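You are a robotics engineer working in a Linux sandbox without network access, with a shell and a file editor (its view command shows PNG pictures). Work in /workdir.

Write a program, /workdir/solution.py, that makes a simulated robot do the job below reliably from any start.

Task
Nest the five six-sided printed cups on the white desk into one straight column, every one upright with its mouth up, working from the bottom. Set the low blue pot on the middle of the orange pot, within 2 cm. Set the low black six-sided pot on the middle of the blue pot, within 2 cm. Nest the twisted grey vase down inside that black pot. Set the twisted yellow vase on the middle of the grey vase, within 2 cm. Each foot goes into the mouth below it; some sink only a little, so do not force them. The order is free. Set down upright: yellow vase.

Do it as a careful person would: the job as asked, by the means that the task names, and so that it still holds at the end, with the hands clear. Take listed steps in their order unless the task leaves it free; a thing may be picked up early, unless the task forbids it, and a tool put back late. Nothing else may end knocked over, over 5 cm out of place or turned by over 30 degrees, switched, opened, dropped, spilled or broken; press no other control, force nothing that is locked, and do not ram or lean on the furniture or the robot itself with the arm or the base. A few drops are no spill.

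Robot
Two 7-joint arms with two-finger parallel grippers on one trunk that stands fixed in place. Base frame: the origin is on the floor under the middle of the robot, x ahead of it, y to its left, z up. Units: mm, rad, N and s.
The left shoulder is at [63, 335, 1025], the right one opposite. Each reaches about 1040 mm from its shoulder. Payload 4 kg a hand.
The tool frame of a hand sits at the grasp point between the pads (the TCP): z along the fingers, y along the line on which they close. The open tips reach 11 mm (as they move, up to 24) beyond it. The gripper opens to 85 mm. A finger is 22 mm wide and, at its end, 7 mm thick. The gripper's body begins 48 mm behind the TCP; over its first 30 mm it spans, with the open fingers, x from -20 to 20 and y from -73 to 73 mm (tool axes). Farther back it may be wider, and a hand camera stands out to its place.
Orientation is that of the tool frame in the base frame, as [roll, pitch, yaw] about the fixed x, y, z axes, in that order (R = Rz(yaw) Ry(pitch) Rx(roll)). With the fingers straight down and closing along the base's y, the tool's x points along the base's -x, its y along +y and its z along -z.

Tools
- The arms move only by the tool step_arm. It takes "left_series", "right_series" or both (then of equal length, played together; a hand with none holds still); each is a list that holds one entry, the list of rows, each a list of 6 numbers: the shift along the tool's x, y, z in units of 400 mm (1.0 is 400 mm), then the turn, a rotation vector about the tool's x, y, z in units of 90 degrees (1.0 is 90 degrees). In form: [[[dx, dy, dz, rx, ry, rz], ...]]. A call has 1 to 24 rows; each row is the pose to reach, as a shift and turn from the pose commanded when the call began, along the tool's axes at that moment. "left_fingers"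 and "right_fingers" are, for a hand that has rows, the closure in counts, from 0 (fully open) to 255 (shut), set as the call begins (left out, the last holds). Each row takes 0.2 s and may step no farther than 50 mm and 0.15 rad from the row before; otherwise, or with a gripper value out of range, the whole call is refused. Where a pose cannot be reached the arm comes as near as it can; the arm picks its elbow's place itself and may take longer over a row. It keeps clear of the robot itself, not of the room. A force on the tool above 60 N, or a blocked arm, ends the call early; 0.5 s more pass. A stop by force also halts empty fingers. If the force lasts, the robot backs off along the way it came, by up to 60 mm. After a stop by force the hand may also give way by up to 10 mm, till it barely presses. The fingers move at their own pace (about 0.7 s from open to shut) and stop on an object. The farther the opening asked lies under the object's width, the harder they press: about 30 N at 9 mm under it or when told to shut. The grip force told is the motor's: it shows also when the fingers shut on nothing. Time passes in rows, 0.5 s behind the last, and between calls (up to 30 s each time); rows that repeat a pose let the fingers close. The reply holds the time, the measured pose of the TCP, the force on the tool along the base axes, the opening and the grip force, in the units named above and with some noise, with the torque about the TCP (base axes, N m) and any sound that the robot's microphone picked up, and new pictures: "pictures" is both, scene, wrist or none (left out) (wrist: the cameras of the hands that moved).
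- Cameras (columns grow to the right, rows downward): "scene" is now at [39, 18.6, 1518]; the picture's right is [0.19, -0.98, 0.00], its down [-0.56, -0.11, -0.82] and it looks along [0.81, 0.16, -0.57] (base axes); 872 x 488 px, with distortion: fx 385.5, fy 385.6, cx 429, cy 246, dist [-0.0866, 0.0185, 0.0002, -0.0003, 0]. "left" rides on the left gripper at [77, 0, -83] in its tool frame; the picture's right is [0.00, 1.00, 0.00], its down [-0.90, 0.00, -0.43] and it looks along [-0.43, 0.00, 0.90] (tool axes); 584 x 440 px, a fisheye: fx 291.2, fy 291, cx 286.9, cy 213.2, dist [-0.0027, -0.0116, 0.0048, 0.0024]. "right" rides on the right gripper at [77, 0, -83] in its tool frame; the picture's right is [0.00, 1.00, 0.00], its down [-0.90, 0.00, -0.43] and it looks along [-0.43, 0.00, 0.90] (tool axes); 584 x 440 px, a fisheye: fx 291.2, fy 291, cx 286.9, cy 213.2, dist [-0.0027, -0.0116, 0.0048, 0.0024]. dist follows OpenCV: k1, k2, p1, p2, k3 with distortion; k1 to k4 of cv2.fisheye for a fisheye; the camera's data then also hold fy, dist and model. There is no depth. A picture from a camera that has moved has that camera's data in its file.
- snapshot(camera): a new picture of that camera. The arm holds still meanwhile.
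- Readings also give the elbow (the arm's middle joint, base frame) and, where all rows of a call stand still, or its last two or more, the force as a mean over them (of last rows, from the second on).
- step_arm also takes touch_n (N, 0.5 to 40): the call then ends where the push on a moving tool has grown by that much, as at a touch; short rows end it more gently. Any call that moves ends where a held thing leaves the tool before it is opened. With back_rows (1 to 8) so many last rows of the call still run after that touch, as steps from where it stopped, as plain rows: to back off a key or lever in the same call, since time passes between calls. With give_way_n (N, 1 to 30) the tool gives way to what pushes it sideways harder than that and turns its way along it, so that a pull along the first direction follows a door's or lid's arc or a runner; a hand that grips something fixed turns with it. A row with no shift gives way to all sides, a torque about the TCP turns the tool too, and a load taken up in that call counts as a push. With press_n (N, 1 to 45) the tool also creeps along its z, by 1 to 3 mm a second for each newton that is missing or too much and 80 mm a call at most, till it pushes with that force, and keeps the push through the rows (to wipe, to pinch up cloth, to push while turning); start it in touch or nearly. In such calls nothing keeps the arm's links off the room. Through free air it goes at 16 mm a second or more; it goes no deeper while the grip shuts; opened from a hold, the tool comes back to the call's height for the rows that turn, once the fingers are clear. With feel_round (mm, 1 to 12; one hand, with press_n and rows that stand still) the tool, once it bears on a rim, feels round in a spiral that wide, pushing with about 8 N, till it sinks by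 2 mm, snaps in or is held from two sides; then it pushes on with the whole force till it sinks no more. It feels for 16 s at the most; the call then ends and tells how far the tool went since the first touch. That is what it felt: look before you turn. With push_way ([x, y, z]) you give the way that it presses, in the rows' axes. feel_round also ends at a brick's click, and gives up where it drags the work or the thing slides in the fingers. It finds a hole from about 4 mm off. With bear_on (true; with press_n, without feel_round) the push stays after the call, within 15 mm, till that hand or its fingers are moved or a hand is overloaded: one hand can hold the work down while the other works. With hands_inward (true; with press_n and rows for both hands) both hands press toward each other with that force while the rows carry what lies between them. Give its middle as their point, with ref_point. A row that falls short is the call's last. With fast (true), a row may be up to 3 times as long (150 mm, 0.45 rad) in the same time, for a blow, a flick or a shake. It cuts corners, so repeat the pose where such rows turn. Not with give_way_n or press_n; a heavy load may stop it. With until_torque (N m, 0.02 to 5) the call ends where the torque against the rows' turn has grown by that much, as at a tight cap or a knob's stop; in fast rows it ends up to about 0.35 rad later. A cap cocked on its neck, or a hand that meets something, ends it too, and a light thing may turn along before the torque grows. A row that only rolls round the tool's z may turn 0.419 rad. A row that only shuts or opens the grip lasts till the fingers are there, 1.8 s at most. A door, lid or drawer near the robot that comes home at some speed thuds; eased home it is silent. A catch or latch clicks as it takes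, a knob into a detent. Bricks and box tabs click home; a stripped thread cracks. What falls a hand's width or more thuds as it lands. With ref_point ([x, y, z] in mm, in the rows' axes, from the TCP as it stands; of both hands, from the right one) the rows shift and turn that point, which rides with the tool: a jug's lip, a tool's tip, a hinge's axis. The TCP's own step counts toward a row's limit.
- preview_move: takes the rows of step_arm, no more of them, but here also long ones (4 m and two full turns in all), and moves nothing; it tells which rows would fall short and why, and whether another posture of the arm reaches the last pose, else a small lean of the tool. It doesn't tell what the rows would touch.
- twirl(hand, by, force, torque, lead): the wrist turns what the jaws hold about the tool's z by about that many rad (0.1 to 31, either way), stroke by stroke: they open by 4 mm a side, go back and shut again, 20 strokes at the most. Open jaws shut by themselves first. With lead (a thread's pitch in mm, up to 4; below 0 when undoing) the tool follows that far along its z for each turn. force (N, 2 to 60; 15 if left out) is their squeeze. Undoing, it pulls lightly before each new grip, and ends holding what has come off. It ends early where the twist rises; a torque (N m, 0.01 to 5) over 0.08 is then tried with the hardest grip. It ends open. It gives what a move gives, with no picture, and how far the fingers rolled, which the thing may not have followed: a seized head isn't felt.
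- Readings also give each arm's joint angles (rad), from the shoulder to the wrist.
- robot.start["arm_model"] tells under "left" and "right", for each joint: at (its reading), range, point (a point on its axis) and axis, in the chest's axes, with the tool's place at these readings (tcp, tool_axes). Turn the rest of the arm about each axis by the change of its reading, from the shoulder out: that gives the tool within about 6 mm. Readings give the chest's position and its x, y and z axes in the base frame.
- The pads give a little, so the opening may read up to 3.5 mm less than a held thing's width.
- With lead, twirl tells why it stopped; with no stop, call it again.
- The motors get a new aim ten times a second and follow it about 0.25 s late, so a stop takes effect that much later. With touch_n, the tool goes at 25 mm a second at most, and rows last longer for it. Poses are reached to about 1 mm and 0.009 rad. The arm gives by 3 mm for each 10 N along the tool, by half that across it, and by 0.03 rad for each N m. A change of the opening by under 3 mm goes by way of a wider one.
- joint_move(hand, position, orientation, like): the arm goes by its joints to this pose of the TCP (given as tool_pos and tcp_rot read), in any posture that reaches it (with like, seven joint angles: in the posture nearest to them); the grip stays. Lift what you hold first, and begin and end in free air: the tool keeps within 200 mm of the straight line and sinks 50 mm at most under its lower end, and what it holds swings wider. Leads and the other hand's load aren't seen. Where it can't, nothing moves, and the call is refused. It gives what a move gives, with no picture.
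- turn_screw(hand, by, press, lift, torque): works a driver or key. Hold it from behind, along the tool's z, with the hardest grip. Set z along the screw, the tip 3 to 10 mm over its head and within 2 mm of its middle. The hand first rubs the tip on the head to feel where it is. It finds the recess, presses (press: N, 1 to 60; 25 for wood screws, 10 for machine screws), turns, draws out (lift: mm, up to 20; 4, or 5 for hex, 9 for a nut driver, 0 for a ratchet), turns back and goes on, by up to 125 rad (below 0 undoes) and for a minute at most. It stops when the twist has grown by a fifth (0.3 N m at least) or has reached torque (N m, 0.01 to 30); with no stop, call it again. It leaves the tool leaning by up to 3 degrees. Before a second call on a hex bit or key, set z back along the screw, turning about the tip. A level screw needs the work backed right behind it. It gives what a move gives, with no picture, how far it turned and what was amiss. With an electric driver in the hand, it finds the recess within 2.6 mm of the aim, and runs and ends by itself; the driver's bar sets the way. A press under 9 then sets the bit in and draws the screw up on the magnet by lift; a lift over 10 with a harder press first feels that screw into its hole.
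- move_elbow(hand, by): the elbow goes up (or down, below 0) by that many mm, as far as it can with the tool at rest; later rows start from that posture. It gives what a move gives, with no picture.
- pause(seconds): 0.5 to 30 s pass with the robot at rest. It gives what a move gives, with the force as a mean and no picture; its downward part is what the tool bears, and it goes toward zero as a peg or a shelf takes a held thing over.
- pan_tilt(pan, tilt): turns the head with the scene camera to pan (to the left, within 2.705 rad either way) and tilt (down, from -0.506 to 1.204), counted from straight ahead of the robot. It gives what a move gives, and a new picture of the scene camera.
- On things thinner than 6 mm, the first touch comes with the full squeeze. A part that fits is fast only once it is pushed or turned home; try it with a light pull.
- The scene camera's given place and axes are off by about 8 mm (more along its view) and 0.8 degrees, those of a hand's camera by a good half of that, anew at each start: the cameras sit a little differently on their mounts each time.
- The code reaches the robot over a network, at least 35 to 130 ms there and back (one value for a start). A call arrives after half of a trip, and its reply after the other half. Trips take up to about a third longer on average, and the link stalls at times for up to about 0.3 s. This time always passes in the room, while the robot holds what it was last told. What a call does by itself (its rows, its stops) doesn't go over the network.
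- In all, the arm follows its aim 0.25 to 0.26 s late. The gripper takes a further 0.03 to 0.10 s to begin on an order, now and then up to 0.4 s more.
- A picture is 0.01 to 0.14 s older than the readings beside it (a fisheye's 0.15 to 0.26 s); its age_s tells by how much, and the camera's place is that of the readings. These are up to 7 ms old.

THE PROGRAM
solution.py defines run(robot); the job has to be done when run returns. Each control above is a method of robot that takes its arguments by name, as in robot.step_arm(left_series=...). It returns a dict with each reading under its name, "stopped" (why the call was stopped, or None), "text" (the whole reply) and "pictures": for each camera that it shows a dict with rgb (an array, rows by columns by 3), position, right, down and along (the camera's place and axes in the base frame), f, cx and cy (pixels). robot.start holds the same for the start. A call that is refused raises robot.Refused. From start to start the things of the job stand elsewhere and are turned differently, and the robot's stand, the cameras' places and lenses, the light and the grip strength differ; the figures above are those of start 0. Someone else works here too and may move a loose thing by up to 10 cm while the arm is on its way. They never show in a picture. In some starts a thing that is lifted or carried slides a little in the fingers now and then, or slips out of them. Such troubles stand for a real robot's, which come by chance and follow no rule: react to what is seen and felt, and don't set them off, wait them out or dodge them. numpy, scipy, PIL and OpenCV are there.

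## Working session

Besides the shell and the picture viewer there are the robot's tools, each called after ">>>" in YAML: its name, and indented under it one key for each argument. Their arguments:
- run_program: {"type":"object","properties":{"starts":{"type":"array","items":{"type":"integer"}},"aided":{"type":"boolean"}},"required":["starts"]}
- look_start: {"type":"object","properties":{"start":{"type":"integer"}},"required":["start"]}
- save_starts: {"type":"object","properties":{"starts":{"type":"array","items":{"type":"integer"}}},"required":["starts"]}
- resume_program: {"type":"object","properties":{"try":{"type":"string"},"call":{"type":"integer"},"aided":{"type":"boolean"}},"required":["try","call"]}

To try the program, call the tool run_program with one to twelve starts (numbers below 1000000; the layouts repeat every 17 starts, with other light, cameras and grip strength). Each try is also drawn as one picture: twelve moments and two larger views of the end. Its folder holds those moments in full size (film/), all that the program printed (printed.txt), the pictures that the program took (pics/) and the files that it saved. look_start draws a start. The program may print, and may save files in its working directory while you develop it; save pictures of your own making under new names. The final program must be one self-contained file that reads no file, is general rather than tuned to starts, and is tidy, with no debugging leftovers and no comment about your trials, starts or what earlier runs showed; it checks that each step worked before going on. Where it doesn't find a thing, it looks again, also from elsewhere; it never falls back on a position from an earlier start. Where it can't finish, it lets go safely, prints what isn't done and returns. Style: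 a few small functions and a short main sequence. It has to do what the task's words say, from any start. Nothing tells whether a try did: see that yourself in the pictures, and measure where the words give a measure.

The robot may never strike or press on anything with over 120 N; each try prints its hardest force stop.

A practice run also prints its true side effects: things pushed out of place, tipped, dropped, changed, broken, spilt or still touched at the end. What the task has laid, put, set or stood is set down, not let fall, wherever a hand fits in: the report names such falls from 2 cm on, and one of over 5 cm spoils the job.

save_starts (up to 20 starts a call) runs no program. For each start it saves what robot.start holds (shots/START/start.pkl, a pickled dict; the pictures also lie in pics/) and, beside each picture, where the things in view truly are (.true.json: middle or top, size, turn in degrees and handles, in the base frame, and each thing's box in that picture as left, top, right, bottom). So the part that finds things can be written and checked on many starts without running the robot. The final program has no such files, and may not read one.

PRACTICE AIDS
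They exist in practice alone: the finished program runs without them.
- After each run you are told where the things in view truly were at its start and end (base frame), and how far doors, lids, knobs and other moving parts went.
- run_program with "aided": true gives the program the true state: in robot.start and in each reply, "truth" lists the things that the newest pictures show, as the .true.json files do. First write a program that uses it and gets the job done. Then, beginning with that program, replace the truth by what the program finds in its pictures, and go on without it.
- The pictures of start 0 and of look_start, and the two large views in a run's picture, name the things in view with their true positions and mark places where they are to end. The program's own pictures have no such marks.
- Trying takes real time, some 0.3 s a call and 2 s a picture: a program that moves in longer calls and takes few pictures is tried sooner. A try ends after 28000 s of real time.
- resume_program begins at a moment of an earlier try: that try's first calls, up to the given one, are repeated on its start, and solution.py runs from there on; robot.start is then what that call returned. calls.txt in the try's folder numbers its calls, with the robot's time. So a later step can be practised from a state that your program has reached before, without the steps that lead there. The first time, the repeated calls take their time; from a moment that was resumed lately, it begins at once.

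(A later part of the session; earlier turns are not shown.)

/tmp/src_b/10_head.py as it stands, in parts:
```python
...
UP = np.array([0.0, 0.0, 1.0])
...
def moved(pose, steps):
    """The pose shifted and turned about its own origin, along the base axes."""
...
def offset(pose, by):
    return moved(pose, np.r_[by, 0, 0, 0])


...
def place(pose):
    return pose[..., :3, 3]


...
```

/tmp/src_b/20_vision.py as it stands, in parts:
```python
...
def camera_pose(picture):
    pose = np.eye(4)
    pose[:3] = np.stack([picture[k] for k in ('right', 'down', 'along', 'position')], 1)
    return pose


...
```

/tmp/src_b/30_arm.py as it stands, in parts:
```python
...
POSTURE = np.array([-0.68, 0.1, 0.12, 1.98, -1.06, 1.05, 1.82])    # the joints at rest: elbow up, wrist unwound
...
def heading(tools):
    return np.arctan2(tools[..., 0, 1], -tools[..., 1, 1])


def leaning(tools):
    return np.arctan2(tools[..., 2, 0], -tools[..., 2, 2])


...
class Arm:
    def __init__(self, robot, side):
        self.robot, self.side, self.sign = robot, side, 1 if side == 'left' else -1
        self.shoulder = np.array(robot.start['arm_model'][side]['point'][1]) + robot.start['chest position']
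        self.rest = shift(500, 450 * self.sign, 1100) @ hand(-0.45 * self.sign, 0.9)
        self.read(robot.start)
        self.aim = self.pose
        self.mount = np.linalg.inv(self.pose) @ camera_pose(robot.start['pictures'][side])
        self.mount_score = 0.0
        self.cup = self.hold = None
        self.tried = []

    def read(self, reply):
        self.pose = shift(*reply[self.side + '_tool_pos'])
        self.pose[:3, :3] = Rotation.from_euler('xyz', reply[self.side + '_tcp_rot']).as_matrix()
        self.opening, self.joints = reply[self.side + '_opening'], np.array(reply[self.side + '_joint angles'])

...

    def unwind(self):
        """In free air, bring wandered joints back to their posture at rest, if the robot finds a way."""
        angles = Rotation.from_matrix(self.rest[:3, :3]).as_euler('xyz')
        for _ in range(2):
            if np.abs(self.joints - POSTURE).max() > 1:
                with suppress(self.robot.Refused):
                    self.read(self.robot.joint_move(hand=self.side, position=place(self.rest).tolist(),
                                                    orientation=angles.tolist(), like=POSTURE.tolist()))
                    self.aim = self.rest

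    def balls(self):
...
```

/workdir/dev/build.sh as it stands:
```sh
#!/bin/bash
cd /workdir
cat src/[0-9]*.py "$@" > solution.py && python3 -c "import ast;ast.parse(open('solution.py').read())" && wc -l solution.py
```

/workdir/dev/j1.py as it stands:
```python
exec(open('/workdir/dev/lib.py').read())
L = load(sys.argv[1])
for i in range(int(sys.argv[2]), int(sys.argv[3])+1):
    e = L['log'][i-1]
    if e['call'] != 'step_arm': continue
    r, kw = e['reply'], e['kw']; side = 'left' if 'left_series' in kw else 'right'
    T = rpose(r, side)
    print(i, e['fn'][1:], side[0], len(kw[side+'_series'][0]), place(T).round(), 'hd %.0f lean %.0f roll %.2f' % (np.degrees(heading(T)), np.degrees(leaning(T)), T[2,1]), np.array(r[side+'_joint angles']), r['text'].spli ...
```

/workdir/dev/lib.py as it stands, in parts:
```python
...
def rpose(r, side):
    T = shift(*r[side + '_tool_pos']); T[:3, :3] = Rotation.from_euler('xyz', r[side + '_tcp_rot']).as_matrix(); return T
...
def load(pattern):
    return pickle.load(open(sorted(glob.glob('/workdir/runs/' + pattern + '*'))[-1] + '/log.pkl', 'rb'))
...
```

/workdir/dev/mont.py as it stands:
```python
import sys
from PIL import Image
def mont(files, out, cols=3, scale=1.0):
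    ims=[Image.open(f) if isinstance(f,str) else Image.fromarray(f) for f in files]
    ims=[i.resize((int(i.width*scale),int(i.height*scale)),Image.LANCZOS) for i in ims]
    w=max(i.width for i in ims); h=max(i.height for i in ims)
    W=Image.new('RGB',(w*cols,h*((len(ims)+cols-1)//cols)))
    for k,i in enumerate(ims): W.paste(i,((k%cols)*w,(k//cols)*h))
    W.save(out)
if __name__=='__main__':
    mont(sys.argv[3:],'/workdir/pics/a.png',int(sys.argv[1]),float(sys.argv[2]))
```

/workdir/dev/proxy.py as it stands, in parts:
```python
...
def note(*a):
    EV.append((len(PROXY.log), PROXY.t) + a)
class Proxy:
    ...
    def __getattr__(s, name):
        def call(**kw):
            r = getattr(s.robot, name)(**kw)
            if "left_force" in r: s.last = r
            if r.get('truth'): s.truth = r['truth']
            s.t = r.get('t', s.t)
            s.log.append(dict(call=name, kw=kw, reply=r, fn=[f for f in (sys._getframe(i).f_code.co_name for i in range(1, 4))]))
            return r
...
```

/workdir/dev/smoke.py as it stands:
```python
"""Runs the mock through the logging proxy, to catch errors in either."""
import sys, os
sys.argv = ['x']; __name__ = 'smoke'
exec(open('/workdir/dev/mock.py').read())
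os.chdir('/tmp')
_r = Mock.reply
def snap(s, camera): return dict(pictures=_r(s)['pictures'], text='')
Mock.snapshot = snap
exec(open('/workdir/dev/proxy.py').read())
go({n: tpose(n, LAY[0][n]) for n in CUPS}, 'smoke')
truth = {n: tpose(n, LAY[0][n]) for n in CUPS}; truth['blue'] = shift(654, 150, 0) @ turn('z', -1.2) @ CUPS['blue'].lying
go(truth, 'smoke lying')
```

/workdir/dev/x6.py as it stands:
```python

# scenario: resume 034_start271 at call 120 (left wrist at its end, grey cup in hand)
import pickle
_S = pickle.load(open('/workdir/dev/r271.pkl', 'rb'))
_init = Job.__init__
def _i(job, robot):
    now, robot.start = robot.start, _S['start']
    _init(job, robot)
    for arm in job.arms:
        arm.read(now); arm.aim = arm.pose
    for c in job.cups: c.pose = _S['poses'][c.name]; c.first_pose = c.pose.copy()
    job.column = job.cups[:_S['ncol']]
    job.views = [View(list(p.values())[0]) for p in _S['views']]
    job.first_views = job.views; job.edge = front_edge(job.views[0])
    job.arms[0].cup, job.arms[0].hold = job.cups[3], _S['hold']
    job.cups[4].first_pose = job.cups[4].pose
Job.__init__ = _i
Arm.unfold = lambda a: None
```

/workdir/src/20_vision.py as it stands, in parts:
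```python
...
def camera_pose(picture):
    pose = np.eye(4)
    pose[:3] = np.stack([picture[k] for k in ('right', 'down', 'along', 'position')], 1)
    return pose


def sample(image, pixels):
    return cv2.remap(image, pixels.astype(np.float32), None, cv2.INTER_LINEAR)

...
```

```bash
cd /workdir && python3 - <<'E'
from dev.sub import sub
sub('src/30_arm.py',
("""    def unwind(self):
        \"\"\"In free air, bring wandered joints back to their posture at rest, if the robot finds a way.\"\"\"
        angles = Rotation.from_matrix(self.rest[:3, :3]).as_euler('xyz')
        for _ in range(2):
            if np.abs(self.joints - POSTURE).max() > 1:
                with suppress(self.robot.Refused):
                    self.read(self.robot.joint_move(hand=self.side, position=place(self.rest).tolist(),
                                                    orientation=angles.tolist(), like=POSTURE.tolist()))
                    self.aim = self.rest
""",
"""    def tool_at(self, joints):
        \"\"\"The tool's pose at these joint angles.\"\"\"
        model, pose = self.robot.start['arm_model'][self.side], np.eye(4)
        pose[:3] = np.transpose([*model['tool_axes'], model['tcp']])
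        for point, axis, angle in zip(*(np.array(v)[::-1] for v in (model['point'], model['axis'], joints - model['at']))):
            pose = moved(np.eye(4), np.r_[point, angle * axis]) @ offset(pose, -point)
        return offset(pose, self.robot.start['chest position'])

    def swing(self, joints):
        tool = self.tool_at(joints)
        self.read(self.robot.joint_move(hand=self.side, position=place(tool).tolist(), like=joints.tolist(),
                                        orientation=Rotation.from_matrix(tool[:3, :3]).as_euler('xyz').tolist()))
        self.aim = self.pose

    def unwind(self):
        \"\"\"In free air, bring wandered joints back to their posture at rest: in one go, or else in short legs.\"\"\"
        for legs in (1, 1, 6):
            way = np.linspace(self.joints, POSTURE, legs + 1)[1:]
            if np.abs(self.joints - POSTURE).max() > 1 and min(self.tool_at(joints)[2, 3] for joints in way) > 1000:
                with suppress(self.robot.Refused):
                    for joints in way:
                        self.swing(joints)
"""),
("""        model, pose = self.robot.start['arm_model'][self.side], np.eye(4)
        pose[:3] = np.transpose([*model['tool_axes'], model['tcp']])
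        for point, axis, angle in zip(*(np.array(v)[::-1] for v in (model['point'], model['axis'], joints - model['at']))):
            pose = moved(np.eye(4), np.r_[point, angle * axis]) @ offset(pose, -point)
        return offset(pose, self.robot.start['chest position'])
""",
"""        pose = np.eye(4)
        pose[:3] = np.transpose([*self.model['tool_axes'], self.model['tcp']])
        for i in reversed(range(7)):
            point, axis = np.array(self.model['point'][i]), np.array(self.model['axis'][i])
            pose = moved(np.eye(4), np.r_[point, (joints[i] - self.model['at'][i]) * axis]) @ offset(pose, -point)
        return offset(pose, self.chest)
"""),
("""        self.shoulder = np.array(robot.start['arm_model'][side]['point'][1]) + robot.start['chest position']
""",
"""        self.model, self.chest = robot.start['arm_model'][side], np.array(robot.start['chest position'])
        self.shoulder = self.chest + self.model['point'][1]
"""),
)
sub('dev/proxy.py', ("""            r = getattr(s.robot, name)(**kw)
""", """            try: r = getattr(s.robot, name)(**kw)
            except s.Refused as e:
                note('refused', name, str(e)); raise
"""))
E
dev/build.sh && python3 - <<'E'
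exec(open('/workdir/dev/lib.py').read())
S = pickle.load(open('/workdir/dev/starts.pkl','rb')) if 0 else None
import glob
for f in sorted(glob.glob('/workdir/shots/*/start.pkl'))[:140:14]:
    class R: start = pickle.load(open(f,'rb'))
    for s in ('left','right'):
        a = Arm(R, s); T = a.tool_at(POSTURE); D = np.linalg.inv(a.rest) @ T
        print(f.split('/')[-2], s, np.abs(a.tool_at(a.joints)-a.pose).max().round(2), place(T).round(), Rotation.from_matrix(D[:3,:3]).as_rotvec().round(3))
E
dev/build.sh dev/x6.py dev/proxy.py
```

```text
919 solution.py
0 left 0.49 [ 500.  444. 1098.] [-0.02 -0.    0.  ]
0 right 0.84 [ 500. -444. 1098.] [ 0.02 -0.   -0.  ]
1012 left 0.28 [ 500.  444. 1098.] [-0.02 -0.    0.  ]
1012 right 0.41 [ 500. -444. 1098.] [ 0.02 -0.   -0.  ]
1026 left 0.52 [ 500.  444. 1098.] [-0.02 -0.    0.  ]
1026 right 0.24 [ 500. -444. 1098.] [ 0.02 -0.   -0.  ]
1040 left 0.14 [ 500.  444. 1098.] [-0.02 -0.    0.  ]
1040 right 0.52 [ 500. -444. 1098.] [ 0.02 -0.   -0.  ]
1054 left 0.73 [ 500.  444. 1098.] [-0.02 -0.    0.  ]
1054 right 0.73 [ 500. -444. 1098.] [ 0.02 -0.   -0.  ]
1068 left 0.1 [ 500.  444. 1098.] [-0.02 -0.    0.  ]
1068 right 0.9 [ 500. -444. 1098.] [ 0.02 -0.   -0.  ]
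1082 left 0.22 [ 500.  444. 1098.] [-0.02 -0.    0.  ]
1082 right 0.26 [ 500. -444. 1098.] [ 0.02 -0.   -0.  ]
1096 left 0.18 [ 500.  444. 1098.] [-0.02 -0.    0.  ]
1096 right 0.26 [ 500. -444. 1098.] [ 0.02 -0.   -0.  ]
1109 left 0.38 [ 500.  444. 1098.] [-0.02 -0.    0.  ]
1109 right 0.81 [ 500. -444. 1098.] [ 0.02 -0.   -0.  ]
14 left 0.97 [ 500.  444. 1098.] [-0.02 -0.    0.  ]
14 right 0.27 [ 500. -444. 1098.] [ 0.02 -0.   -0.  ]
995 solution.py
```

>>> resume_program:
  try: "034_start271"
  call: 120
  aided: true

```text
start 271: the program ran to its end; ended at 421 s after 100 calls; force stops 0; side effects: none; picture: runs/036_start271/film.png
truly, at the start (base frame, mm): printed pot middle [661.0, 36.0, 817.0], turned 130.0 degrees; printed pot middle [783.0, -55.0, 817.0], turned -152.0 degrees; printed pot middle [745.0, -264.0, 817.0], turned -92.0 degrees; printed vase middle [768.0, 271.0, 829.0], turned -99.0 degrees; printed vase middle [815.0, 59.0, 843.0], turned -168.0 degrees
truly, at the end (base frame, mm): printed pot middle [785.0, -56.0, 862.0], turned 133.0 degrees; printed pot middle [784.0, -56.0, 817.0], turned -152.0 degrees; printed pot middle [786.0, -57.0, 906.0], turned -122.0 degrees; printed vase middle [786.0, -57.0, 921.0], turned 73.0 degrees; printed vase middle [786.0, -57.0, 997.0], turned 172.0 degrees
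the left arm stopped: it fell short
the yellow cup has moved
```

```bash
cd /workdir && python3 - <<'E'
exec(open('/workdir/dev/lib.py').read())
L = load('036_start271')
for i, e in enumerate(L['log'][:24]):
    r = e['reply']
    if 'left_tool_pos' not in r or e['call'] == 'snapshot': continue
    T = rpose(r, 'left')
    print(i+1, r['t'], e['call'], e['fn'], len(e['kw'].get('left_series', [[]])[0]), place(T).round(), 'hd %.0f lean %.0f roll %.2f' % (np.degrees(heading(T)), np.degrees(leaning(T)), T[2,1]), np.array(r['left_joint angles']), [l for l in r['text'].split('\n') if 'reach' in l])
for e in L['ev']:
    if e[2] in ('refused', 'trouble'): print(e)
E
python3 dev/ev.py 036_start271 | tail -42 | cut -c1-170
```

```text
1 247.2 step_arm ['call', 'play', 'move'] 9 [ 650.  265. 1130.] hd 24 lean 4 roll -0.06 [-0.04  0.91 -1.27  0.42 -2.03 -2.05  2.36] []
2 249.6 joint_move ['call', 'swing', 'unwind'] 0 [ 770.  355. 1198.] hd 30 lean 39 roll -0.06 [-0.15  0.78 -1.05  0.68 -1.86 -1.54  2.27] []
3 252.0 joint_move ['call', 'swing', 'unwind'] 0 [ 833.  419. 1290.] hd 25 lean 67 roll -0.14 [-0.26  0.64 -0.8   0.95 -1.71 -1.01  2.18] []
4 254.2 joint_move ['call', 'swing', 'unwind'] 0 [ 842.  444. 1326.] hd 15 lean 80 roll -0.32 [-0.36  0.5  -0.57  1.2  -1.55 -0.5   2.08] []
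5 257.7 step_arm ['call', 'play', 'move'] 23 [ 753.  356. 1121.] hd -22 lean 29 roll -0.02 [-0.49  1.16 -2.06  0.87 -1.53 -1.7   3.06] ['left hand out of reach, approached as far as the arm can: row 12 (row 12: joint 7 at its end (1 is at the shoulder); short by 7.0 mm and 0.035 rad)']
6 260.1 step_arm ['call', 'play', 'move'] 9 [ 755.  357. 1129.] hd 33 lean 17 roll 0.40 [-0.48  1.14 -2.05  0.82 -1.54 -1.7   2.06] []
7 262.4 joint_move ['call', 'swing', 'unwind'] 0 [ 828.  357. 1212.] hd 20 lean 51 roll 0.32 [-0.52  0.94 -1.65  1.02 -1.5  -1.21  2.02] []
8 264.6 joint_move ['call', 'swing', 'unwind'] 0 [ 854.  333. 1260.] hd 6 lean 71 roll 0.08 [-0.54  0.76 -1.28  1.2  -1.43 -0.75  1.99] []
9 266.8 joint_move ['call', 'swing', 'unwind'] 0 [ 838.  325. 1239.] hd -7 lean 75 roll -0.19 [-0.54  0.58 -0.88  1.4  -1.33 -0.28  1.92] []
10 268.7 joint_move ['call', 'swing', 'unwind'] 0 [ 774.  363. 1172.] hd -19 lean 66 roll -0.32 [-0.62  0.45 -0.62  1.6  -1.22  0.12  1.91] []
11 270.8 joint_move ['call', 'swing', 'unwind'] 0 [ 653.  423. 1113.] hd -27 lean 55 roll -0.24 [-0.64  0.27 -0.24  1.78 -1.13  0.59  1.85] []
12 272.9 joint_move ['call', 'swing', 'unwind'] 0 [ 500.  444. 1098.] hd -27 lean 52 roll 0.01 [-0.71  0.1   0.08  1.98 -1.06  1.04  1.82] []
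13 276.9 step_arm ['call', 'play', 'move'] 17 [670. 278. 903.] hd -53 lean -15 roll -0.00 [ 0.25  1.01  0.26  0.72 -0.03  1.61  0.84] []
14 281.2 step_arm ['call', 'play', '<genexpr>'] 24 [670. 278. 855.] hd -53 lean -15 roll -0.00 [ 0.27  1.05  0.28  0.8  -0.05  1.49  0.83] []
15 282.6 step_arm ['call', 'play', 'fingers'] 3 [670. 278. 855.] hd -53 lean -15 roll -0.00 [ 0.27  1.05  0.28  0.8  -0.05  1.49  0.83] []
16 284.1 step_arm ['call', 'play', 'move'] 5 [671. 278. 905.] hd -53 lean -15 roll -0.00 [ 0.26  1.01  0.28  0.71 -0.04  1.61  0.84] []
18 288.1 step_arm ['call', 'play', 'move'] 13 [ 500.  450. 1101.] hd -26 lean 52 roll 0.00 [-0.58  0.09  0.24  1.98 -1.06  1.05  1.82] []
19 289.1 pan_tilt ['call', 'survey', 'g'] 0 [ 500.  450. 1101.] hd -26 lean 51 roll 0.00 [-0.58  0.09  0.24  1.98 -1.06  1.05  1.82] []
22 295.1 step_arm ['call', 'play', 'move'] 11 [622. 284. 987.] hd -6 lean 45 roll 0.01 [-0.02  0.3  -0.1   2.06 -1.04  0.    1.08] []
24 297.4 step_arm ['call', 'play', 'move'] 7 [669. 279. 923.] hd -6 lean 45 roll 0.00 [-0.22  0.55 -0.41  1.98 -0.87 -0.22  0.99] []
(1, 247.2, 'refused', 'joint_move', 'it found no way there; nothing moved')
(1, 247.2, 'refused', 'joint_move', 'it found no way there; nothing moved')
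(4, 254.2, 'refused', 'joint_move', 'it found no way there; nothing moved')
(5, 257.7, 'trouble', 'the left arm stopped: it fell short')
(6, 260.1, 'refused', 'joint_move', 'it found no way there; nothing moved')
(6, 260.1, 'refused', 'joint_move', 'it found no way there; nothing moved')
(68, 378.1, 'trouble', 'the yellow cup has moved')
== /workdir/runs/036_start271 95 calls
1 247.2 refused joint_move it found no way there; nothing moved
1 247.2 refused joint_move it found no way there; nothing moved
4 254.2 refused joint_move it found no way there; nothing moved
5 257.7 trouble the left arm stopped: it fell short
6 260.1 refused joint_move it found no way there; nothing moved
6 260.1 refused joint_move it found no way there; nothing moved
17 284.1 release grey s0.80 d[-0.2  0.1 -0.6] tilt0.4 err [0.1 0.6 0.8] tt0
21 289.1 survey col 3 ora[785, -57, 845] blu[785, -57, 889] bla[784, -56, 935] gre[669, 279, 869] yel[719, -330, 823]t86
23 295.1 check grey s0.83 d[-0.5 -0.7 -1.8] tilt0.2 err [-0.5  0.1 -0.9] tt0
25 297.4 check grey s0.82 d[-1.   0.1  0.6] tilt0.2 err [-1.3  0.3 -0.3] tt0
27 300.9 check grey s0.78 d[0.8 0.8 0.7] tilt0.3 err [-0.5  1.1  0.4] tt0
30 304.2 see_held grey s0.69 d[ 0.4 -0.9 -0.1] tilt0.2 err [-0.7  0.7 -0.1] tt0
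32 308.5 see_held grey s0.72 d[ 0.   0.1 -0.1] tilt0.2 err [-0.2  0.9  0.6] tt0
32 308.5 bring black s0.68 d[1.  0.6 0. ] tilt0.2 err [-0.3  1.   0.3] tt0
34 311.4 see_held grey s0.76 d[-0.  -0.1  0.1] tilt11.9 err [-0.6  0.6 -0. ] tt12
38 322.8 see_held grey s0.78 d[ 0.   0.1 -0.1] tilt0.2 err [-0.5  0.5 -0.2] tt0
38 322.8 INSERT grey rel15 left sunk 52.8 off [-0.1 -0.6] F[-1.0, 0.1, 0.3] touch
41 326.3 release grey s0.84 d[ 0.4 -0.3 -0.2] tilt0.2 err [-0.2  0.2 -0.4] tt0
45 332.4 survey col 4 ora[785, -57, 845] blu[785, -57, 889] bla[785, -57, 935] gre[785, -56, 960] yel[719, -330, 823]t86
47 338.5 check yellow s0.80 d[-0.1 -0.5 -1.2] tilt85.4 err [-0.8 -0.  -0. ] tt86
49 340.8 check yellow s0.89 d[0.4 0.5 0.5] tilt85.4 err [-0.3  0.4  0.5] tt86
51 344.3 check yellow s0.90 d[-0.2 -0.1  0.6] tilt85.7 err [-0.6  0.4  1.4] tt86
54 347.6 see_held yellow s0.92 d[-0.  0.  0.] tilt86.0 err [ 0.2 -0.3  1.3] tt86
59 361.1 release yellow s0.89 d[ 1.  -0.1 -0. ] tilt0.1 err [-1.3  0.8  0.5] tt0
64 370.4 survey col 4 ora[785, -57, 845] blu[785, -57, 889] bla[785, -57, 935] gre[785, -56, 960] yel[712, -239, 897]
66 375.9 check yellow s0.88 d[-0.3  0.   0.4] tilt0.2 err [-1.8  0.6  1. ] tt0
68 378.1 check yellow s0.64 d[  9.6 -68.1   0. ] tilt0.2 err [-1.1 -0.3  1. ] tt0
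68 378.1 trouble the yellow cup has moved
72 382.9 survey col 4 ora[785, -57, 845] blu[785, -57, 889] bla[785, -57, 935] gre[785, -56, 960] yel[721, -307, 897]
74 387.5 check yellow s0.89 d[-0.1  1.5 -0.4] tilt0.2 err [-1.1  1.3  0.6] tt0
76 389.8 check yellow s0.88 d[ 0.2 -1.3  0. ] tilt0.2 err [-0.8 -0.1  0.6] tt0
78 393.3 check yellow s0.85 d[-0.2  0.4  0.2] tilt0.2 err [-1.   0.3  0.9] tt0
81 396.6 see_held yellow s0.82 d[ 0.2  0.1 -0.2] tilt0.1 err [-1.5 -0.2  0.3] tt0
83 400.6 see_held yellow s0.81 d[0.  0.  0.1] tilt0.1 err [-1.  -1.1  0.7] tt0
83 400.6 bring grey s0.81 d[-0.4 -0.8  0. ] tilt0.2 err [-0.5 -0.6 -0.4] tt0
85 403.4 see_held yellow s0.88 d[-0.  -0.  -0.1] tilt12.4 err [-1.  -0.6 -0.1] tt12
88 412.4 see_held yellow s0.77 d[0.1 0.  0.1] tilt0.0 err [-1.6 -0.5  1. ] tt0
88 412.4 INSERT yellow rel45 right sunk 14.6 off [ 0.8 -0.9] F[-1.0, 0.5, 0.1] touch
91 415.9 release yellow s0.82 d[-0.   0.5  0.6] tilt0.1 err [-0.5  0.   1.6] tt0
95 421.3 survey col 5 ora[785, -57, 845] blu[785, -57, 889] bla[785, -57, 935] gre[785, -57, 960] yel[785, -57, 1052]
```

```bash
cd /workdir && python3 - <<'E'
from dev.sub import sub
sub('src/30_arm.py',
("""    def swing(self, joints):
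        tool = self.tool_at(joints)
        self.read(self.robot.joint_move(hand=self.side, position=place(tool).tolist(), like=joints.tolist(),
                                        orientation=Rotation.from_matrix(tool[:3, :3]).as_euler('xyz').tolist()))
        self.aim = self.pose
""",
"""    def swing(self, joints):
        \"\"\"Go to these joint angles, if the robot finds a way.\"\"\"
        tool = self.tool_at(joints)
        with suppress(self.robot.Refused):
            self.read(self.robot.joint_move(hand=self.side, position=place(tool).tolist(), like=joints.tolist(),
                                            orientation=Rotation.from_matrix(tool[:3, :3]).as_euler('xyz').tolist()))
            self.aim = self.pose
"""),
("""                with suppress(self.robot.Refused):
                    for joints in way:
                        self.swing(joints)
""",
"""                for joints in way:
                    self.swing(joints)
"""))
E
dev/build.sh && awk 'length > 120' solution.py; python3 dev/smoke.py 2>&1 | tail -3; python3 -m pyflakes solution.py 2>&1 | head
```

```text
920 solution.py
smoke  OK 53 st680 2s  4
smoke lying  OK 69 st700 2s l:blu t81 L-6>t0 L75 5
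python3.13: No module named pyflakes
```

>>> run_program:
  starts: [401,402,403,404,405,406,407,408,409]

```text
start 401: the program ran to its end; ended at 200 s after 106 calls; force stops 0; side effects: none; picture: runs/037_start401/film.png
truly, at the start (base frame, mm): printed pot middle [697.0, 41.0, 817.0], turned 151.0 degrees; printed pot middle [712.0, -138.0, 817.0], turned 38.0 degrees; printed pot middle [754.0, -337.0, 817.0], turned 10.0 degrees; printed vase middle [807.0, 185.0, 829.0], turned 81.0 degrees; printed vase middle [879.0, -68.0, 843.0], turned 121.0 degrees
truly, at the end (base frame, mm): printed pot middle [713.0, -139.0, 862.0], turned 144.0 degrees; printed pot middle [713.0, -139.0, 817.0], turned 39.0 degrees; printed pot middle [713.0, -139.0, 906.0], turned 39.0 degrees; printed vase middle [713.0, -139.0, 921.0], turned 56.0 degrees; printed vase middle [712.0, -139.0, 998.0], turned 139.0 degrees
the yellow cup has moved

start 402: the program ran to its end; ended at 206 s after 105 calls; force stops 0; side effects: none; picture: runs/037_start402/film.png
truly, at the start (base frame, mm): printed pot middle [643.0, 62.0, 817.0], turned -159.0 degrees; printed pot middle [759.0, -72.0, 817.0], turned -26.0 degrees; printed pot middle [642.0, -180.0, 817.0], turned -38.0 degrees; printed vase middle [671.0, 349.0, 829.0], turned -40.0 degrees; printed vase middle [688.0, 227.0, 843.0], turned -76.0 degrees
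truly, at the end (base frame, mm): printed pot middle [760.0, -74.0, 862.0], turned -161.0 degrees; printed pot middle [760.0, -74.0, 817.0], turned -26.0 degrees; printed pot middle [761.0, -74.0, 906.0], turned -26.0 degrees; printed vase middle [761.0, -74.0, 921.0], turned -40.0 degrees; printed vase middle [762.0, -74.0, 997.0], turned -91.0 degrees

start 403: the program ran to its end; ended at 193 s after 101 calls; force stops 0; side effects: none; picture: runs/037_start403/film.png
truly, at the start (base frame, mm): printed pot middle [794.0, -6.0, 817.0], turned -170.0 degrees; printed pot middle [668.0, -163.0, 817.0], turned -176.0 degrees; printed pot middle [686.0, -459.0, 817.0], turned 46.0 degrees; printed vase middle [735.0, 376.0, 829.0], turned -73.0 degrees; printed vase middle [830.0, 156.0, 843.0], turned -118.0 degrees
truly, at the end (base frame, mm): printed pot middle [670.0, -162.0, 862.0], turned 170.0 degrees; printed pot middle [670.0, -163.0, 817.0], turned -175.0 degrees; printed pot middle [671.0, -161.0, 906.0], turned 65.0 degrees; printed vase middle [671.0, -160.0, 921.0], turned -129.0 degrees; printed vase middle [671.0, -159.0, 998.0], turned -136.0 degrees

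start 404: the program ran to its end; ended at 275 s after 135 calls; force stops 0; side effects: none; picture: runs/037_start404/film.png
truly, at the start (base frame, mm): printed pot middle [661.0, 123.0, 817.0], turned 173.0 degrees; printed pot middle [592.0, -66.0, 817.0], turned 113.0 degrees; printed pot middle [660.0, -343.0, 817.0], turned -98.0 degrees; printed vase middle [680.0, 286.0, 829.0], turned -7.0 degrees; printed vase middle [789.0, 112.0, 843.0], turned 145.0 degrees
truly, at the end (base frame, mm): printed pot middle [589.0, -64.0, 862.0], turned 160.0 degrees; printed pot middle [589.0, -64.0, 817.0], turned 115.0 degrees; printed pot middle [589.0, -64.0, 906.0], turned -65.0 degrees; printed vase middle [589.0, -65.0, 921.0], turned -49.0 degrees; printed vase middle [589.0, -65.0, 998.0], turned 122.0 degrees
the left arm stopped: it fell short

start 405: the program ran to its end; ended at 199 s after 102 calls; force stops 0; side effects: none; picture: runs/037_start405/film.png
truly, at the start (base frame, mm): printed pot middle [874.0, 134.0, 817.0], turned 30.0 degrees; printed pot middle [701.0, 104.0, 817.0], turned 166.0 degrees; printed pot middle [703.0, -398.0, 817.0], turned 125.0 degrees; printed vase middle [743.0, 269.0, 829.0], turned 139.0 degrees; printed vase middle [888.0, 1.0, 843.0], turned 19.0 degrees
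truly, at the end (base frame, mm): printed pot middle [702.0, 105.0, 862.0], turned 32.0 degrees; printed pot middle [701.0, 105.0, 817.0], turned 167.0 degrees; printed pot middle [702.0, 105.0, 906.0], turned 167.0 degrees; printed vase middle [703.0, 104.0, 921.0], turned 122.0 degrees; printed vase middle [703.0, 104.0, 998.0], turned 25.0 degrees

start 406: the program ran to its end; ended at 201 s after 108 calls; force stops 0; side effects: none; picture: runs/037_start406/film.png
truly, at the start (base frame, mm): printed pot middle [770.0, -31.0, 817.0], turned -3.0 degrees; printed pot middle [627.0, -90.0, 817.0], turned -68.0 degrees; printed pot middle [625.0, -257.0, 817.0], turned -172.0 degrees; printed vase middle [670.0, 263.0, 829.0], turned -72.0 degrees; printed vase middle [710.0, 113.0, 843.0], turned 134.0 degrees
truly, at the end (base frame, mm): printed pot middle [629.0, -90.0, 862.0], turned -21.0 degrees; printed pot middle [629.0, -90.0, 817.0], turned -66.0 degrees; printed pot middle [629.0, -89.0, 906.0], turned -156.0 degrees; printed vase middle [629.0, -89.0, 921.0], turned -79.0 degrees; printed vase middle [628.0, -89.0, 999.0], turned 124.0 degrees
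the grey cup has moved

start 407: the program ran to its end; ended at 228 s after 115 calls; force stops 0; side effects: none; picture: runs/037_start407/film.png
truly, at the start (base frame, mm): printed pot middle [661.0, 36.0, 817.0], turned 130.0 degrees; printed pot middle [783.0, -55.0, 817.0], turned -152.0 degrees; printed pot middle [745.0, -264.0, 817.0], turned -92.0 degrees; printed vase middle [768.0, 271.0, 829.0], turned -99.0 degrees; printed vase middle [815.0, 59.0, 843.0], turned -168.0 degrees
truly, at the end (base frame, mm): printed pot middle [784.0, -53.0, 862.0], turned 164.0 degrees; printed pot middle [783.0, -54.0, 817.0], turned -151.0 degrees; printed pot middle [784.0, -53.0, 906.0], turned -61.0 degrees; printed vase middle [784.0, -53.0, 921.0], turned -135.0 degrees; printed vase middle [785.0, -53.0, 998.0], turned -157.0 degrees
the blue cup has moved
the blue cup has moved

start 408: the program ran to its end; ended at 200 s after 105 calls; force stops 0; side effects: none; picture: runs/037_start408/film.png
truly, at the start (base frame, mm): printed pot middle [650.0, 21.0, 817.0], turned 30.0 degrees; printed pot middle [794.0, -74.0, 817.0], turned -33.0 degrees; printed pot middle [674.0, -270.0, 817.0], turned 1.0 degrees; printed vase middle [735.0, 294.0, 829.0], turned 18.0 degrees; printed vase middle [783.0, 83.0, 843.0], turned 21.0 degrees
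truly, at the end (base frame, mm): printed pot middle [794.0, -67.0, 862.0], turned 43.0 degrees; printed pot middle [793.0, -67.0, 817.0], turned -32.0 degrees; printed pot middle [794.0, -68.0, 906.0], turned 28.0 degrees; printed vase middle [793.0, -68.0, 921.0], turned -17.0 degrees; printed vase middle [793.0, -68.0, 998.0], turned 21.0 degrees

start 409: the program ran to its end; ended at 253 s after 127 calls; force stops 0; side effects: none; picture: runs/037_start409/film.png
truly, at the start (base frame, mm): printed pot middle [850.0, 9.0, 817.0], turned -86.0 degrees; printed pot middle [741.0, -180.0, 817.0], turned -51.0 degrees; printed pot middle [711.0, -331.0, 817.0], turned 61.0 degrees; printed vase middle [728.0, 275.0, 829.0], turned 46.0 degrees; printed vase middle [872.0, -84.0, 843.0], turned -2.0 degrees
truly, at the end (base frame, mm): printed pot middle [742.0, -183.0, 862.0], turned -95.0 degrees; printed pot middle [742.0, -183.0, 817.0], turned -49.0 degrees; printed pot middle [743.0, -183.0, 906.0], turned 70.0 degrees; printed vase middle [743.0, -183.0, 921.0], turned 27.0 degrees; printed vase middle [743.0, -183.0, 998.0], turned -25.0 degrees
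the blue cup has moved
```

View /workdir/runs/037_start404/film.png

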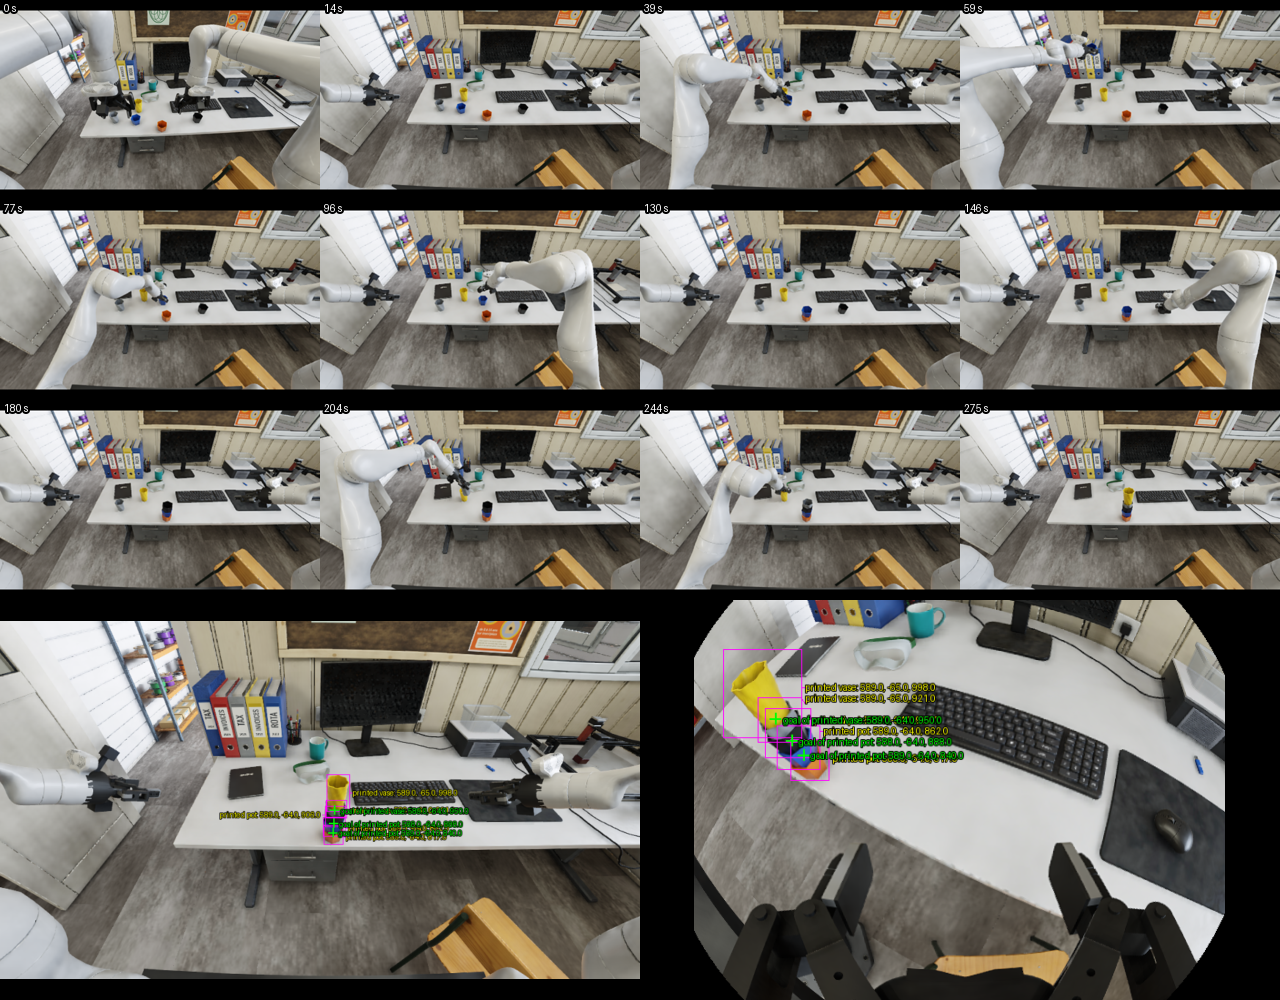

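```bash
cd /workdir && cat runs/037_start404/calls.txt | awk '{printf "%s:%s:%s  ", $1,$2,$4} END {print ""}'; ls runs/037_start404 runs/037_start404/pics | head -80; cat dev/calls.py | head -30
```

```text
1:5.5:step_arm  2:6.6:step_arm  3:12.2:step_arm  4:13.2:step_arm  5:14.3:pan_tilt  6:14.5:snapshot  7:15.0:snapshot  8:25.2:step_arm  9:25.3:snapshot  10:27.7:step_arm  11:27.8:snapshot  12:31.4:step_arm  13:31.5:snapshot  14:33.5:step_arm  15:35.0:step_arm  16:35.1:snapshot  17:38.6:step_arm  18:38.7:snapshot  19:42.2:step_arm  20:42.3:snapshot  21:46.7:step_arm  22:50.5:step_arm  23:52.9:step_arm  24:55.4:joint_move  25:57.3:joint_move  26:59.4:joint_move  27:61.2:joint_move  28:63.2:joint_move  29:65.2:joint_move  30:70.7:step_arm  31:73.1:step_arm  32:77.4:step_arm  33:78.8:step_arm  34:80.5:step_arm  35:80.5:snapshot  36:85.7:step_arm  37:86.8:pan_tilt  38:86.9:snapshot  39:87.0:snapshot  40:96.4:step_arm  41:96.5:snapshot  42:99.1:step_arm  43:99.3:snapshot  44:103.1:step_arm  45:103.2:snapshot  46:105.4:step_arm  47:106.8:step_arm  48:106.9:snapshot  49:110.9:step_arm  50:111.0:snapshot  51:114.5:step_arm  52:114.6:snapshot  53:119.5:step_arm  54:122.0:step_arm  55:122.1:snapshot  56:124.0:step_arm  57:125.6:step_arm  58:125.7:snapshot  59:130.1:step_arm  60:131.2:pan_tilt  61:131.4:snapshot  62:131.5:snapshot  63:138.1:step_arm  64:138.2:snapshot  65:140.5:step_arm  66:140.6:snapshot  67:144.2:step_arm  68:144.3:snapshot  69:146.3:step_arm  70:147.9:step_arm  71:148.0:snapshot  72:152.4:step_arm  73:152.5:snapshot  74:157.0:step_arm  75:157.2:snapshot  76:162.3:step_arm  77:165.0:step_arm  78:165.1:snapshot  79:167.2:step_arm  80:168.8:step_arm  81:168.9:snapshot  82:173.0:step_arm  83:180.3:joint_move  84:181.4:pan_tilt  85:181.6:snapshot  86:181.7:snapshot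  87:189.3:step_arm  88:189.4:snapshot  89:191.9:step_arm  90:192.0:snapshot  91:195.6:step_arm  92:195.7:snapshot  93:197.8:step_arm  94:199.4:step_arm  95:199.5:snapshot  96:204.1:step_arm  97:204.2:snapshot  98:207.9:step_arm  99:208.0:snapshot  100:213.4:step_arm  101:216.9:step_arm  102:219.7:step_arm  103:219.8:snapshot  104:221.9:step_arm  105:223.5:step_arm  106:223.6:snapshot  107:228.3:step_arm  108:229.4:pan_tilt  109:229.5:snapshot  110:229.6:snapshot  111:237.4:step_arm  112:237.6:snapshot  113:240.3:step_arm  114:240.4:snapshot  115:244.2:step_arm  116:244.3:snapshot  117:246.4:step_arm  118:247.9:step_arm  119:248.1:snapshot  120:251.7:step_arm  121:251.8:snapshot  122:255.6:step_arm  123:255.7:snapshot  124:261.2:step_arm  125:265.2:step_arm  126:265.3:snapshot  127:267.2:step_arm  128:268.8:step_arm  129:268.9:snapshot  130:273.6:step_arm  131:274.7:pan_tilt  132:274.8:snapshot  133:275.2:snapshot  
runs/037_start404:
calls.txt
film
film.png
pics
printed.txt
solution.py

runs/037_start404/pics:
000_left.json
000_left.png
000_right.json
000_right.png
000_scene.json
000_scene.png
007_scene.json
007_scene.png
008_left.json
008_left.png
009_right.json
009_right.png
012_left.json
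012_left.png
014_left.json
014_left.png
017_left.json
017_left.png
020_left.json
020_left.png
023_left.json
023_left.png
025_left.json
025_left.png
048_left.json
048_left.png
051_scene.json
051_scene.png
052_left.json
052_left.png
053_right.json
053_right.png
056_right.json
056_right.png
058_right.json
058_right.png
061_right.json
061_right.png
064_right.json
064_right.png
067_right.json
067_right.png
069_right.json
069_right.png
073_right.json
073_right.png
076_right.json
076_right.png
079_scene.json
079_scene.png
080_left.json
080_left.png
081_right.json
081_right.png
084_right.json
084_right.png
086_right.json
086_right.png
088_right.json
088_right.png
092_right.json
092_right.png
094_right.json
094_right.png
097_right.json
097_right.png
100_right.json
100_right.png
104_right.json
104_right.png
108_scene.json
exec(open('/workdir/dev/lib.py').read())
d = sorted(glob.glob('/workdir/runs/' + sys.argv[1] + '*'))[0]
L = pickle.load(open(d + '/log.pkl', 'rb'))
for i, e in enumerate(L['log']):
    if not int(sys.argv[2]) <= i+1 <= int(sys.argv[3]) or e['call'] != 'step_arm': continue
    r, kw = e['reply'], e['kw']
    side = 'left' if 'left_series' in kw else 'right'
    T = rpose(r, side)
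    print(i+1, r['t'], e['fn'][1:], side[0], 'rows', len(kw[side+'_series'][0]), kw.get('touch_n',''), place(T), 'lean %.1f' % np.degrees(np.arctan2(T[2,0], -T[2,2])), 'F', r[side+'_force'], 'open', r[side+'_opening'], (r['stopped'] or '')[:60])
```

```bash
cd /workdir && cp solution.py dev/final_b.py && dev/build.sh dev/proxy.py
```

```text
978 solution.py
```

>>> run_program:
  starts: [404]
  aided: true

```text
start 404: the program ran to its end; ended at 206 s after 106 calls; force stops 0; side effects: none; picture: runs/038_start404/film.png
truly, at the start (base frame, mm): printed pot middle [661.0, 123.0, 817.0], turned 173.0 degrees; printed pot middle [592.0, -66.0, 817.0], turned 113.0 degrees; printed pot middle [660.0, -343.0, 817.0], turned -98.0 degrees; printed vase middle [680.0, 286.0, 829.0], turned -7.0 degrees; printed vase middle [789.0, 112.0, 843.0], turned 145.0 degrees
truly, at the end (base frame, mm): printed pot middle [588.0, -60.0, 862.0], turned 159.0 degrees; printed pot middle [588.0, -60.0, 817.0], turned 114.0 degrees; printed pot middle [589.0, -59.0, 906.0], turned -66.0 degrees; printed vase middle [589.0, -59.0, 921.0], turned -49.0 degrees; printed vase middle [590.0, -59.0, 999.0], turned 125.0 degrees
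```

```bash
cd /workdir && python3 dev/j1.py 038_start404 1 40 | cut -c1-200; python3 - <<'E'
exec(open('/workdir/dev/lib.py').read())
import json
S = pickle.load(open('/workdir/shots/0/start.pkl','rb'))
class R: start = S
a = Arm(R, 'left')
for f in sorted(glob.glob('/workdir/runs/037_start404/pics/0[0-4]*_left.json')):
    p = json.load(open(f)); T = camera_pose(p) @ np.linalg.inv(a.mount)
    print(f[-13:], place(T).round(), 'hd %.0f lean %.0f roll %.2f' % (np.degrees(heading(T)), np.degrees(leaning(T)), T[2,1]))
E
cat dev/j2.py
```

```text
1 ['play', 'move'] l 24 [ 494.  440. 1106.] hd -30 lean 47 roll -0.03 [-0.2   0.08  0.6   1.93 -0.96  1.11  1.78] 
2 ['play', 'move'] l 2 [ 500.  450. 1100.] hd -26 lean 52 roll -0.01 [-0.24  0.1   0.62  2.   -1.1   1.09  1.86] 
3 ['play', 'move'] r 24 [ 492. -441. 1104.] hd 30 lean 47 roll 0.03 [-0.72  0.08  0.05  1.92 -0.93  1.07  1.76] 
4 ['play', 'move'] r 2 [ 500. -450. 1099.] hd 26 lean 52 roll 0.00 [-0.74  0.1   0.07  1.98 -1.06  1.03  1.82] 
8 ['play', 'move'] l 15 [623. 136. 959.] hd -21 lean 35 roll 0.01 [ 0.63  0.44  0.45  1.84 -0.71  0.37  0.68] 
10 ['play', 'move'] l 7 [660. 121. 893.] hd -21 lean 35 roll -0.01 [ 0.51  0.61  0.28  1.77 -0.81  0.23  0.77] 
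12 ['play', '<genexpr>'] l 13 [660. 122. 836.] hd -21 lean 35 roll -0.01 [ 0.33  0.71  0.01  1.81 -0.83  0.02  0.86] 
14 ['play', 'fingers'] l 3 [661. 122. 836.] hd -21 lean 35 roll -0.01 [ 0.33  0.71  0.01  1.81 -0.83  0.02  0.86] 
15 ['play', 'move'] l 4 [661. 123. 875.] hd -21 lean 35 roll -0.01 [ 0.47  0.64  0.21  1.79 -0.86  0.17  0.84] 
17 ['play', 'move'] l 11 [670.  74. 909.] hd -68 lean 35 roll -0.01 [ 0.13  0.75 -0.07  1.4  -0.69  0.77  1.47] 
19 ['play', 'move'] l 11 [588. -65. 909.] hd -36 lean 47 roll -0.01 [ 0.28  0.69 -0.55  1.86 -0.99 -0.35  1.17] 
21 ['play', '<genexpr>'] l 19 [582. -62. 882.] hd -37 lean 41 roll -0.00 [ 0.55  0.65 -0.14  1.81 -1.3  -0.08  1.34] 
22 ['play', 'move'] l 11 [676.   6. 907.] hd -88 lean 35 roll -0.00 [ 0.3   0.92  0.15  1.04 -0.8   1.15  1.65] 
24 ['play', 'move'] l 11 [584. -58. 910.] hd -36 lean 47 roll -0.00 [ 0.93  0.62  0.42  1.91 -2.32  0.27  2.2 ] 
26 ['play', '<genexpr>'] l 19 [586. -60. 886.] hd -36 lean 35 roll -0.00 [ 0.39  0.69 -0.4   1.69 -2.14 -0.3   2.24] 
27 ['play', '<genexpr>'] l 12 [586. -61. 881.] hd -36 lean 35 roll -0.00 [ 0.39  0.7  -0.39  1.7  -2.12 -0.29  2.24] 
29 ['play', 'fingers'] l 3 [587. -61. 881.] hd -36 lean 35 roll -0.01 [ 0.39  0.7  -0.4   1.69 -2.13 -0.3   2.24] 
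30 ['play', 'move'] l 5 [586. -60. 931.] hd -36 lean 35 roll -0.01 [ 0.29  0.66 -0.57  1.64 -2.22 -0.45  2.38] 
32 ['play', 'move'] l 19 [ 498.  450. 1097.] hd -26 lean 52 roll 0.00 [-1.59  1.22 -2.15  1.96 -2.03 -1.03  2.99] 
37 ['play', 'move'] r 11 [ 621. -344.  958.] hd 2 lean 35 roll 0.00 [ 0.17  0.36  0.3   1.94 -0.63  0.29  0.68] 
39 ['play', 'move'] r 7 [ 658. -344.  891.] hd 3 lean 35 roll 0.01 [-0.01  0.55  0.05  1.9  -0.73  0.11  0.81] 
000_left.json [ 353.  130. 1188.] hd -180 lean -0 roll 0.00
008_left.json [ 499.  451. 1100.] hd -26 lean 52 roll -0.01
012_left.json [622. 136. 959.] hd -19 lean 35 roll 0.01
014_left.json [660. 124. 894.] hd -19 lean 35 roll -0.01
017_left.json [659. 124. 838.] hd -20 lean 35 roll -0.01
020_left.json [660. 123. 878.] hd -20 lean 35 roll -0.01
023_left.json [672.  74. 910.] hd -69 lean 35 roll 0.00
025_left.json [588. -63. 910.] hd -34 lean 47 roll -0.01
048_left.json [748. -41. 888.] hd -43 lean 35 roll -0.00
exec(open('/workdir/dev/lib.py').read())
for pat in sys.argv[1:]:
  for f in sorted(glob.glob('/workdir/runs/' + pat + '*/log.pkl')):
    L = pickle.load(open(f, 'rb')); out = []
    first = next(i for i, e in enumerate(L['log']) if e['call'] == 'pan_tilt')
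    for k in ('left', 'right'):
        J = np.array([e['reply'][k + '_joint angles'] for e in L['log'][first:] if k + '_joint angles' in e['reply']])
        out.append(f"{k[0]} max|j| {np.abs(J).max(0).round(1)} n>2.8: {(np.abs(J).max(1) > 2.8).sum()}")
    print(f[14:27], *out, 'jm', sum(e['call'] == 'joint_move' for e in L['log']))
```

```bash
cd /workdir && dev/build.sh >/dev/null && cat > dev/w1.py <<'E'
"""Wrist bend (joint 6) in logged runs."""
exec(open('/workdir/dev/lib.py').read())
rows, ins = [], []
for f in sorted(glob.glob('/workdir/runs/*/log.pkl')):
    n = int(f.split('/')[3][:3])
    if n < 20: continue
    try: L = pickle.load(open(f, 'rb'))
    except Exception as e: continue
    for i, e in enumerate(L['log']):
        if e['call'] != 'step_arm': continue
        side = 'left' if 'left_series' in e['kw'] else 'right'
        r = e['reply']
        if side + '_joint angles' not in r: continue
        rows.append((n, f.split('/')[3], i + 1, side, rpose(r, side), np.array(r[side + '_joint angles']), np.array(r[side + '_elbow']), e['fn'], len(e['kw'][side + '_series'][0]), e['kw'].get('touch_n')))
    for ev in L['ev']:
        if ev[2] == 'insert':
            js = [np.array(e['reply'][ev[4] + '_joint angles']) for e in L['log'][max(0, ev[0] - 6):ev[0]] if e['call'] == 'step_arm' and ev[4] + '_series' in e['kw']][-3:]
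            ins.append((f.split('/')[3], ev[0], ev[3], np.array(js)[:, 5]))
pickle.dump((rows, ins), open('/tmp/w1.pkl', 'wb'))
print(len(rows), len(ins))
E
time python3 dev/w1.py; python3 - <<'E'
import pickle, numpy as np
rows, ins = pickle.load(open('/tmp/w1.pkl','rb'))
m = np.array([np.abs(i[3]).min() if i[3].min()*i[3].max() > 0 else 0 for i in ins]); bad = np.array(['FAILED' in i[2] for i in ins])
for lo, hi in ((-1,0.001),(0.001,0.15),(0.15,0.3),(0.3,0.5),(0.5,0.8),(0.8,3)):
    s = (m>lo)&(m<=hi); print(lo, hi, s.sum(), bad[s].sum())
for i, b in zip(ins, bad):
    if b: print(i)
E
```

```text
3792 138
-1 0.001 42 1
0.001 0.15 14 0
0.15 0.3 31 0
0.3 0.5 33 0
0.5 0.8 17 0
0.8 3 1 0
('038_start404', 21, 'blue FAILED rel45', array([ 0.766, -0.353, -0.084]))
real	0m3.200s
user	0m1.109s
sys	0m1.929s
```

```bash
cd /workdir && cat > dev/w2.py <<'E'
exec(open('/workdir/dev/lib.py').read())
rows, ins = pickle.load(open('/tmp/w1.pkl','rb'))
out = []
for n, run, i, side, T, q, E, fn, nr, touch in rows:
    if T[2,3] > 1080 or T[0,3] < 540: continue
    sg = 1 if side == 'left' else -1
    S = np.array([63, 334.5*sg, 1025]); W = place(T) - 309.5*T[:3,2]; way = W - S; d = np.linalg.norm(way); u = way/d
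    up = UP - u*u[2]; up /= np.linalg.norm(up); lat = np.cross(up, u)*sg
    beta = np.arccos(np.clip((d*d + 314.4**2 - 420.8**2)/(2*d*314.4), -1, 1))
    f = u*np.cos(beta) - up*np.sin(beta); fu = u*np.sin(beta) + up*np.cos(beta)
    sw = np.arctan2((E-S)@lat, (E-S)@up)
    t = T[:3,2]
    out.append((np.arctan2(-t@fu, t@f), np.arcsin(t@lat), sw, q[5], q[4], q[6], leaning(T), d, sg))
o = np.array(out); print(len(o))
img = np.full((800, 1400, 3), 255, np.uint8)
def px(x, y, k): return int(350 + 700*k + x*200), int(400 - y*200)
for k in (0, 1):
    cv2.line(img, px(-1.7,0,k), px(1.7,0,k), (0,0,0)); cv2.line(img, px(0,-2,k), px(0,2,k), (0,0,0))
    for v in (-1,-0.5,0.5,1): cv2.line(img, px(v,-2,k), px(v,2,k), (210,210,210)); cv2.line(img, px(-1.7,v,k), px(1.7,v,k), (210,210,210))
for r in o:
    cv2.circle(img, px(r[0], r[3], 0), 1, (0,0,255) if r[8] > 0 else (255,0,0), -1)
    cv2.circle(img, px(r[0], r[2], 1), 1, (0,0,255) if r[8] > 0 else (255,0,0), -1)
cv2.putText(img, 'j6 vs predicted bend', (20,20), 0, 0.6, (0,0,0)); cv2.putText(img, 'elbow swivel vs predicted bend', (720,20), 0, 0.6, (0,0,0))
cv2.imwrite('/workdir/pics/w2.png', img)
print('swivel pct', np.percentile(o[:,2], [1,10,50,90,99]).round(2))
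print('j7 pct', np.percentile(o[:,5], [0,1,10,50,90,99,100]).round(2))
E
python3 dev/w2.py
```

```text
3053
swivel pct [-1.54 -0.63 -0.19  0.36  1.59]
j7 pct [-1.76 -1.41 -0.13  0.65  2.25  3.06  3.07]
```

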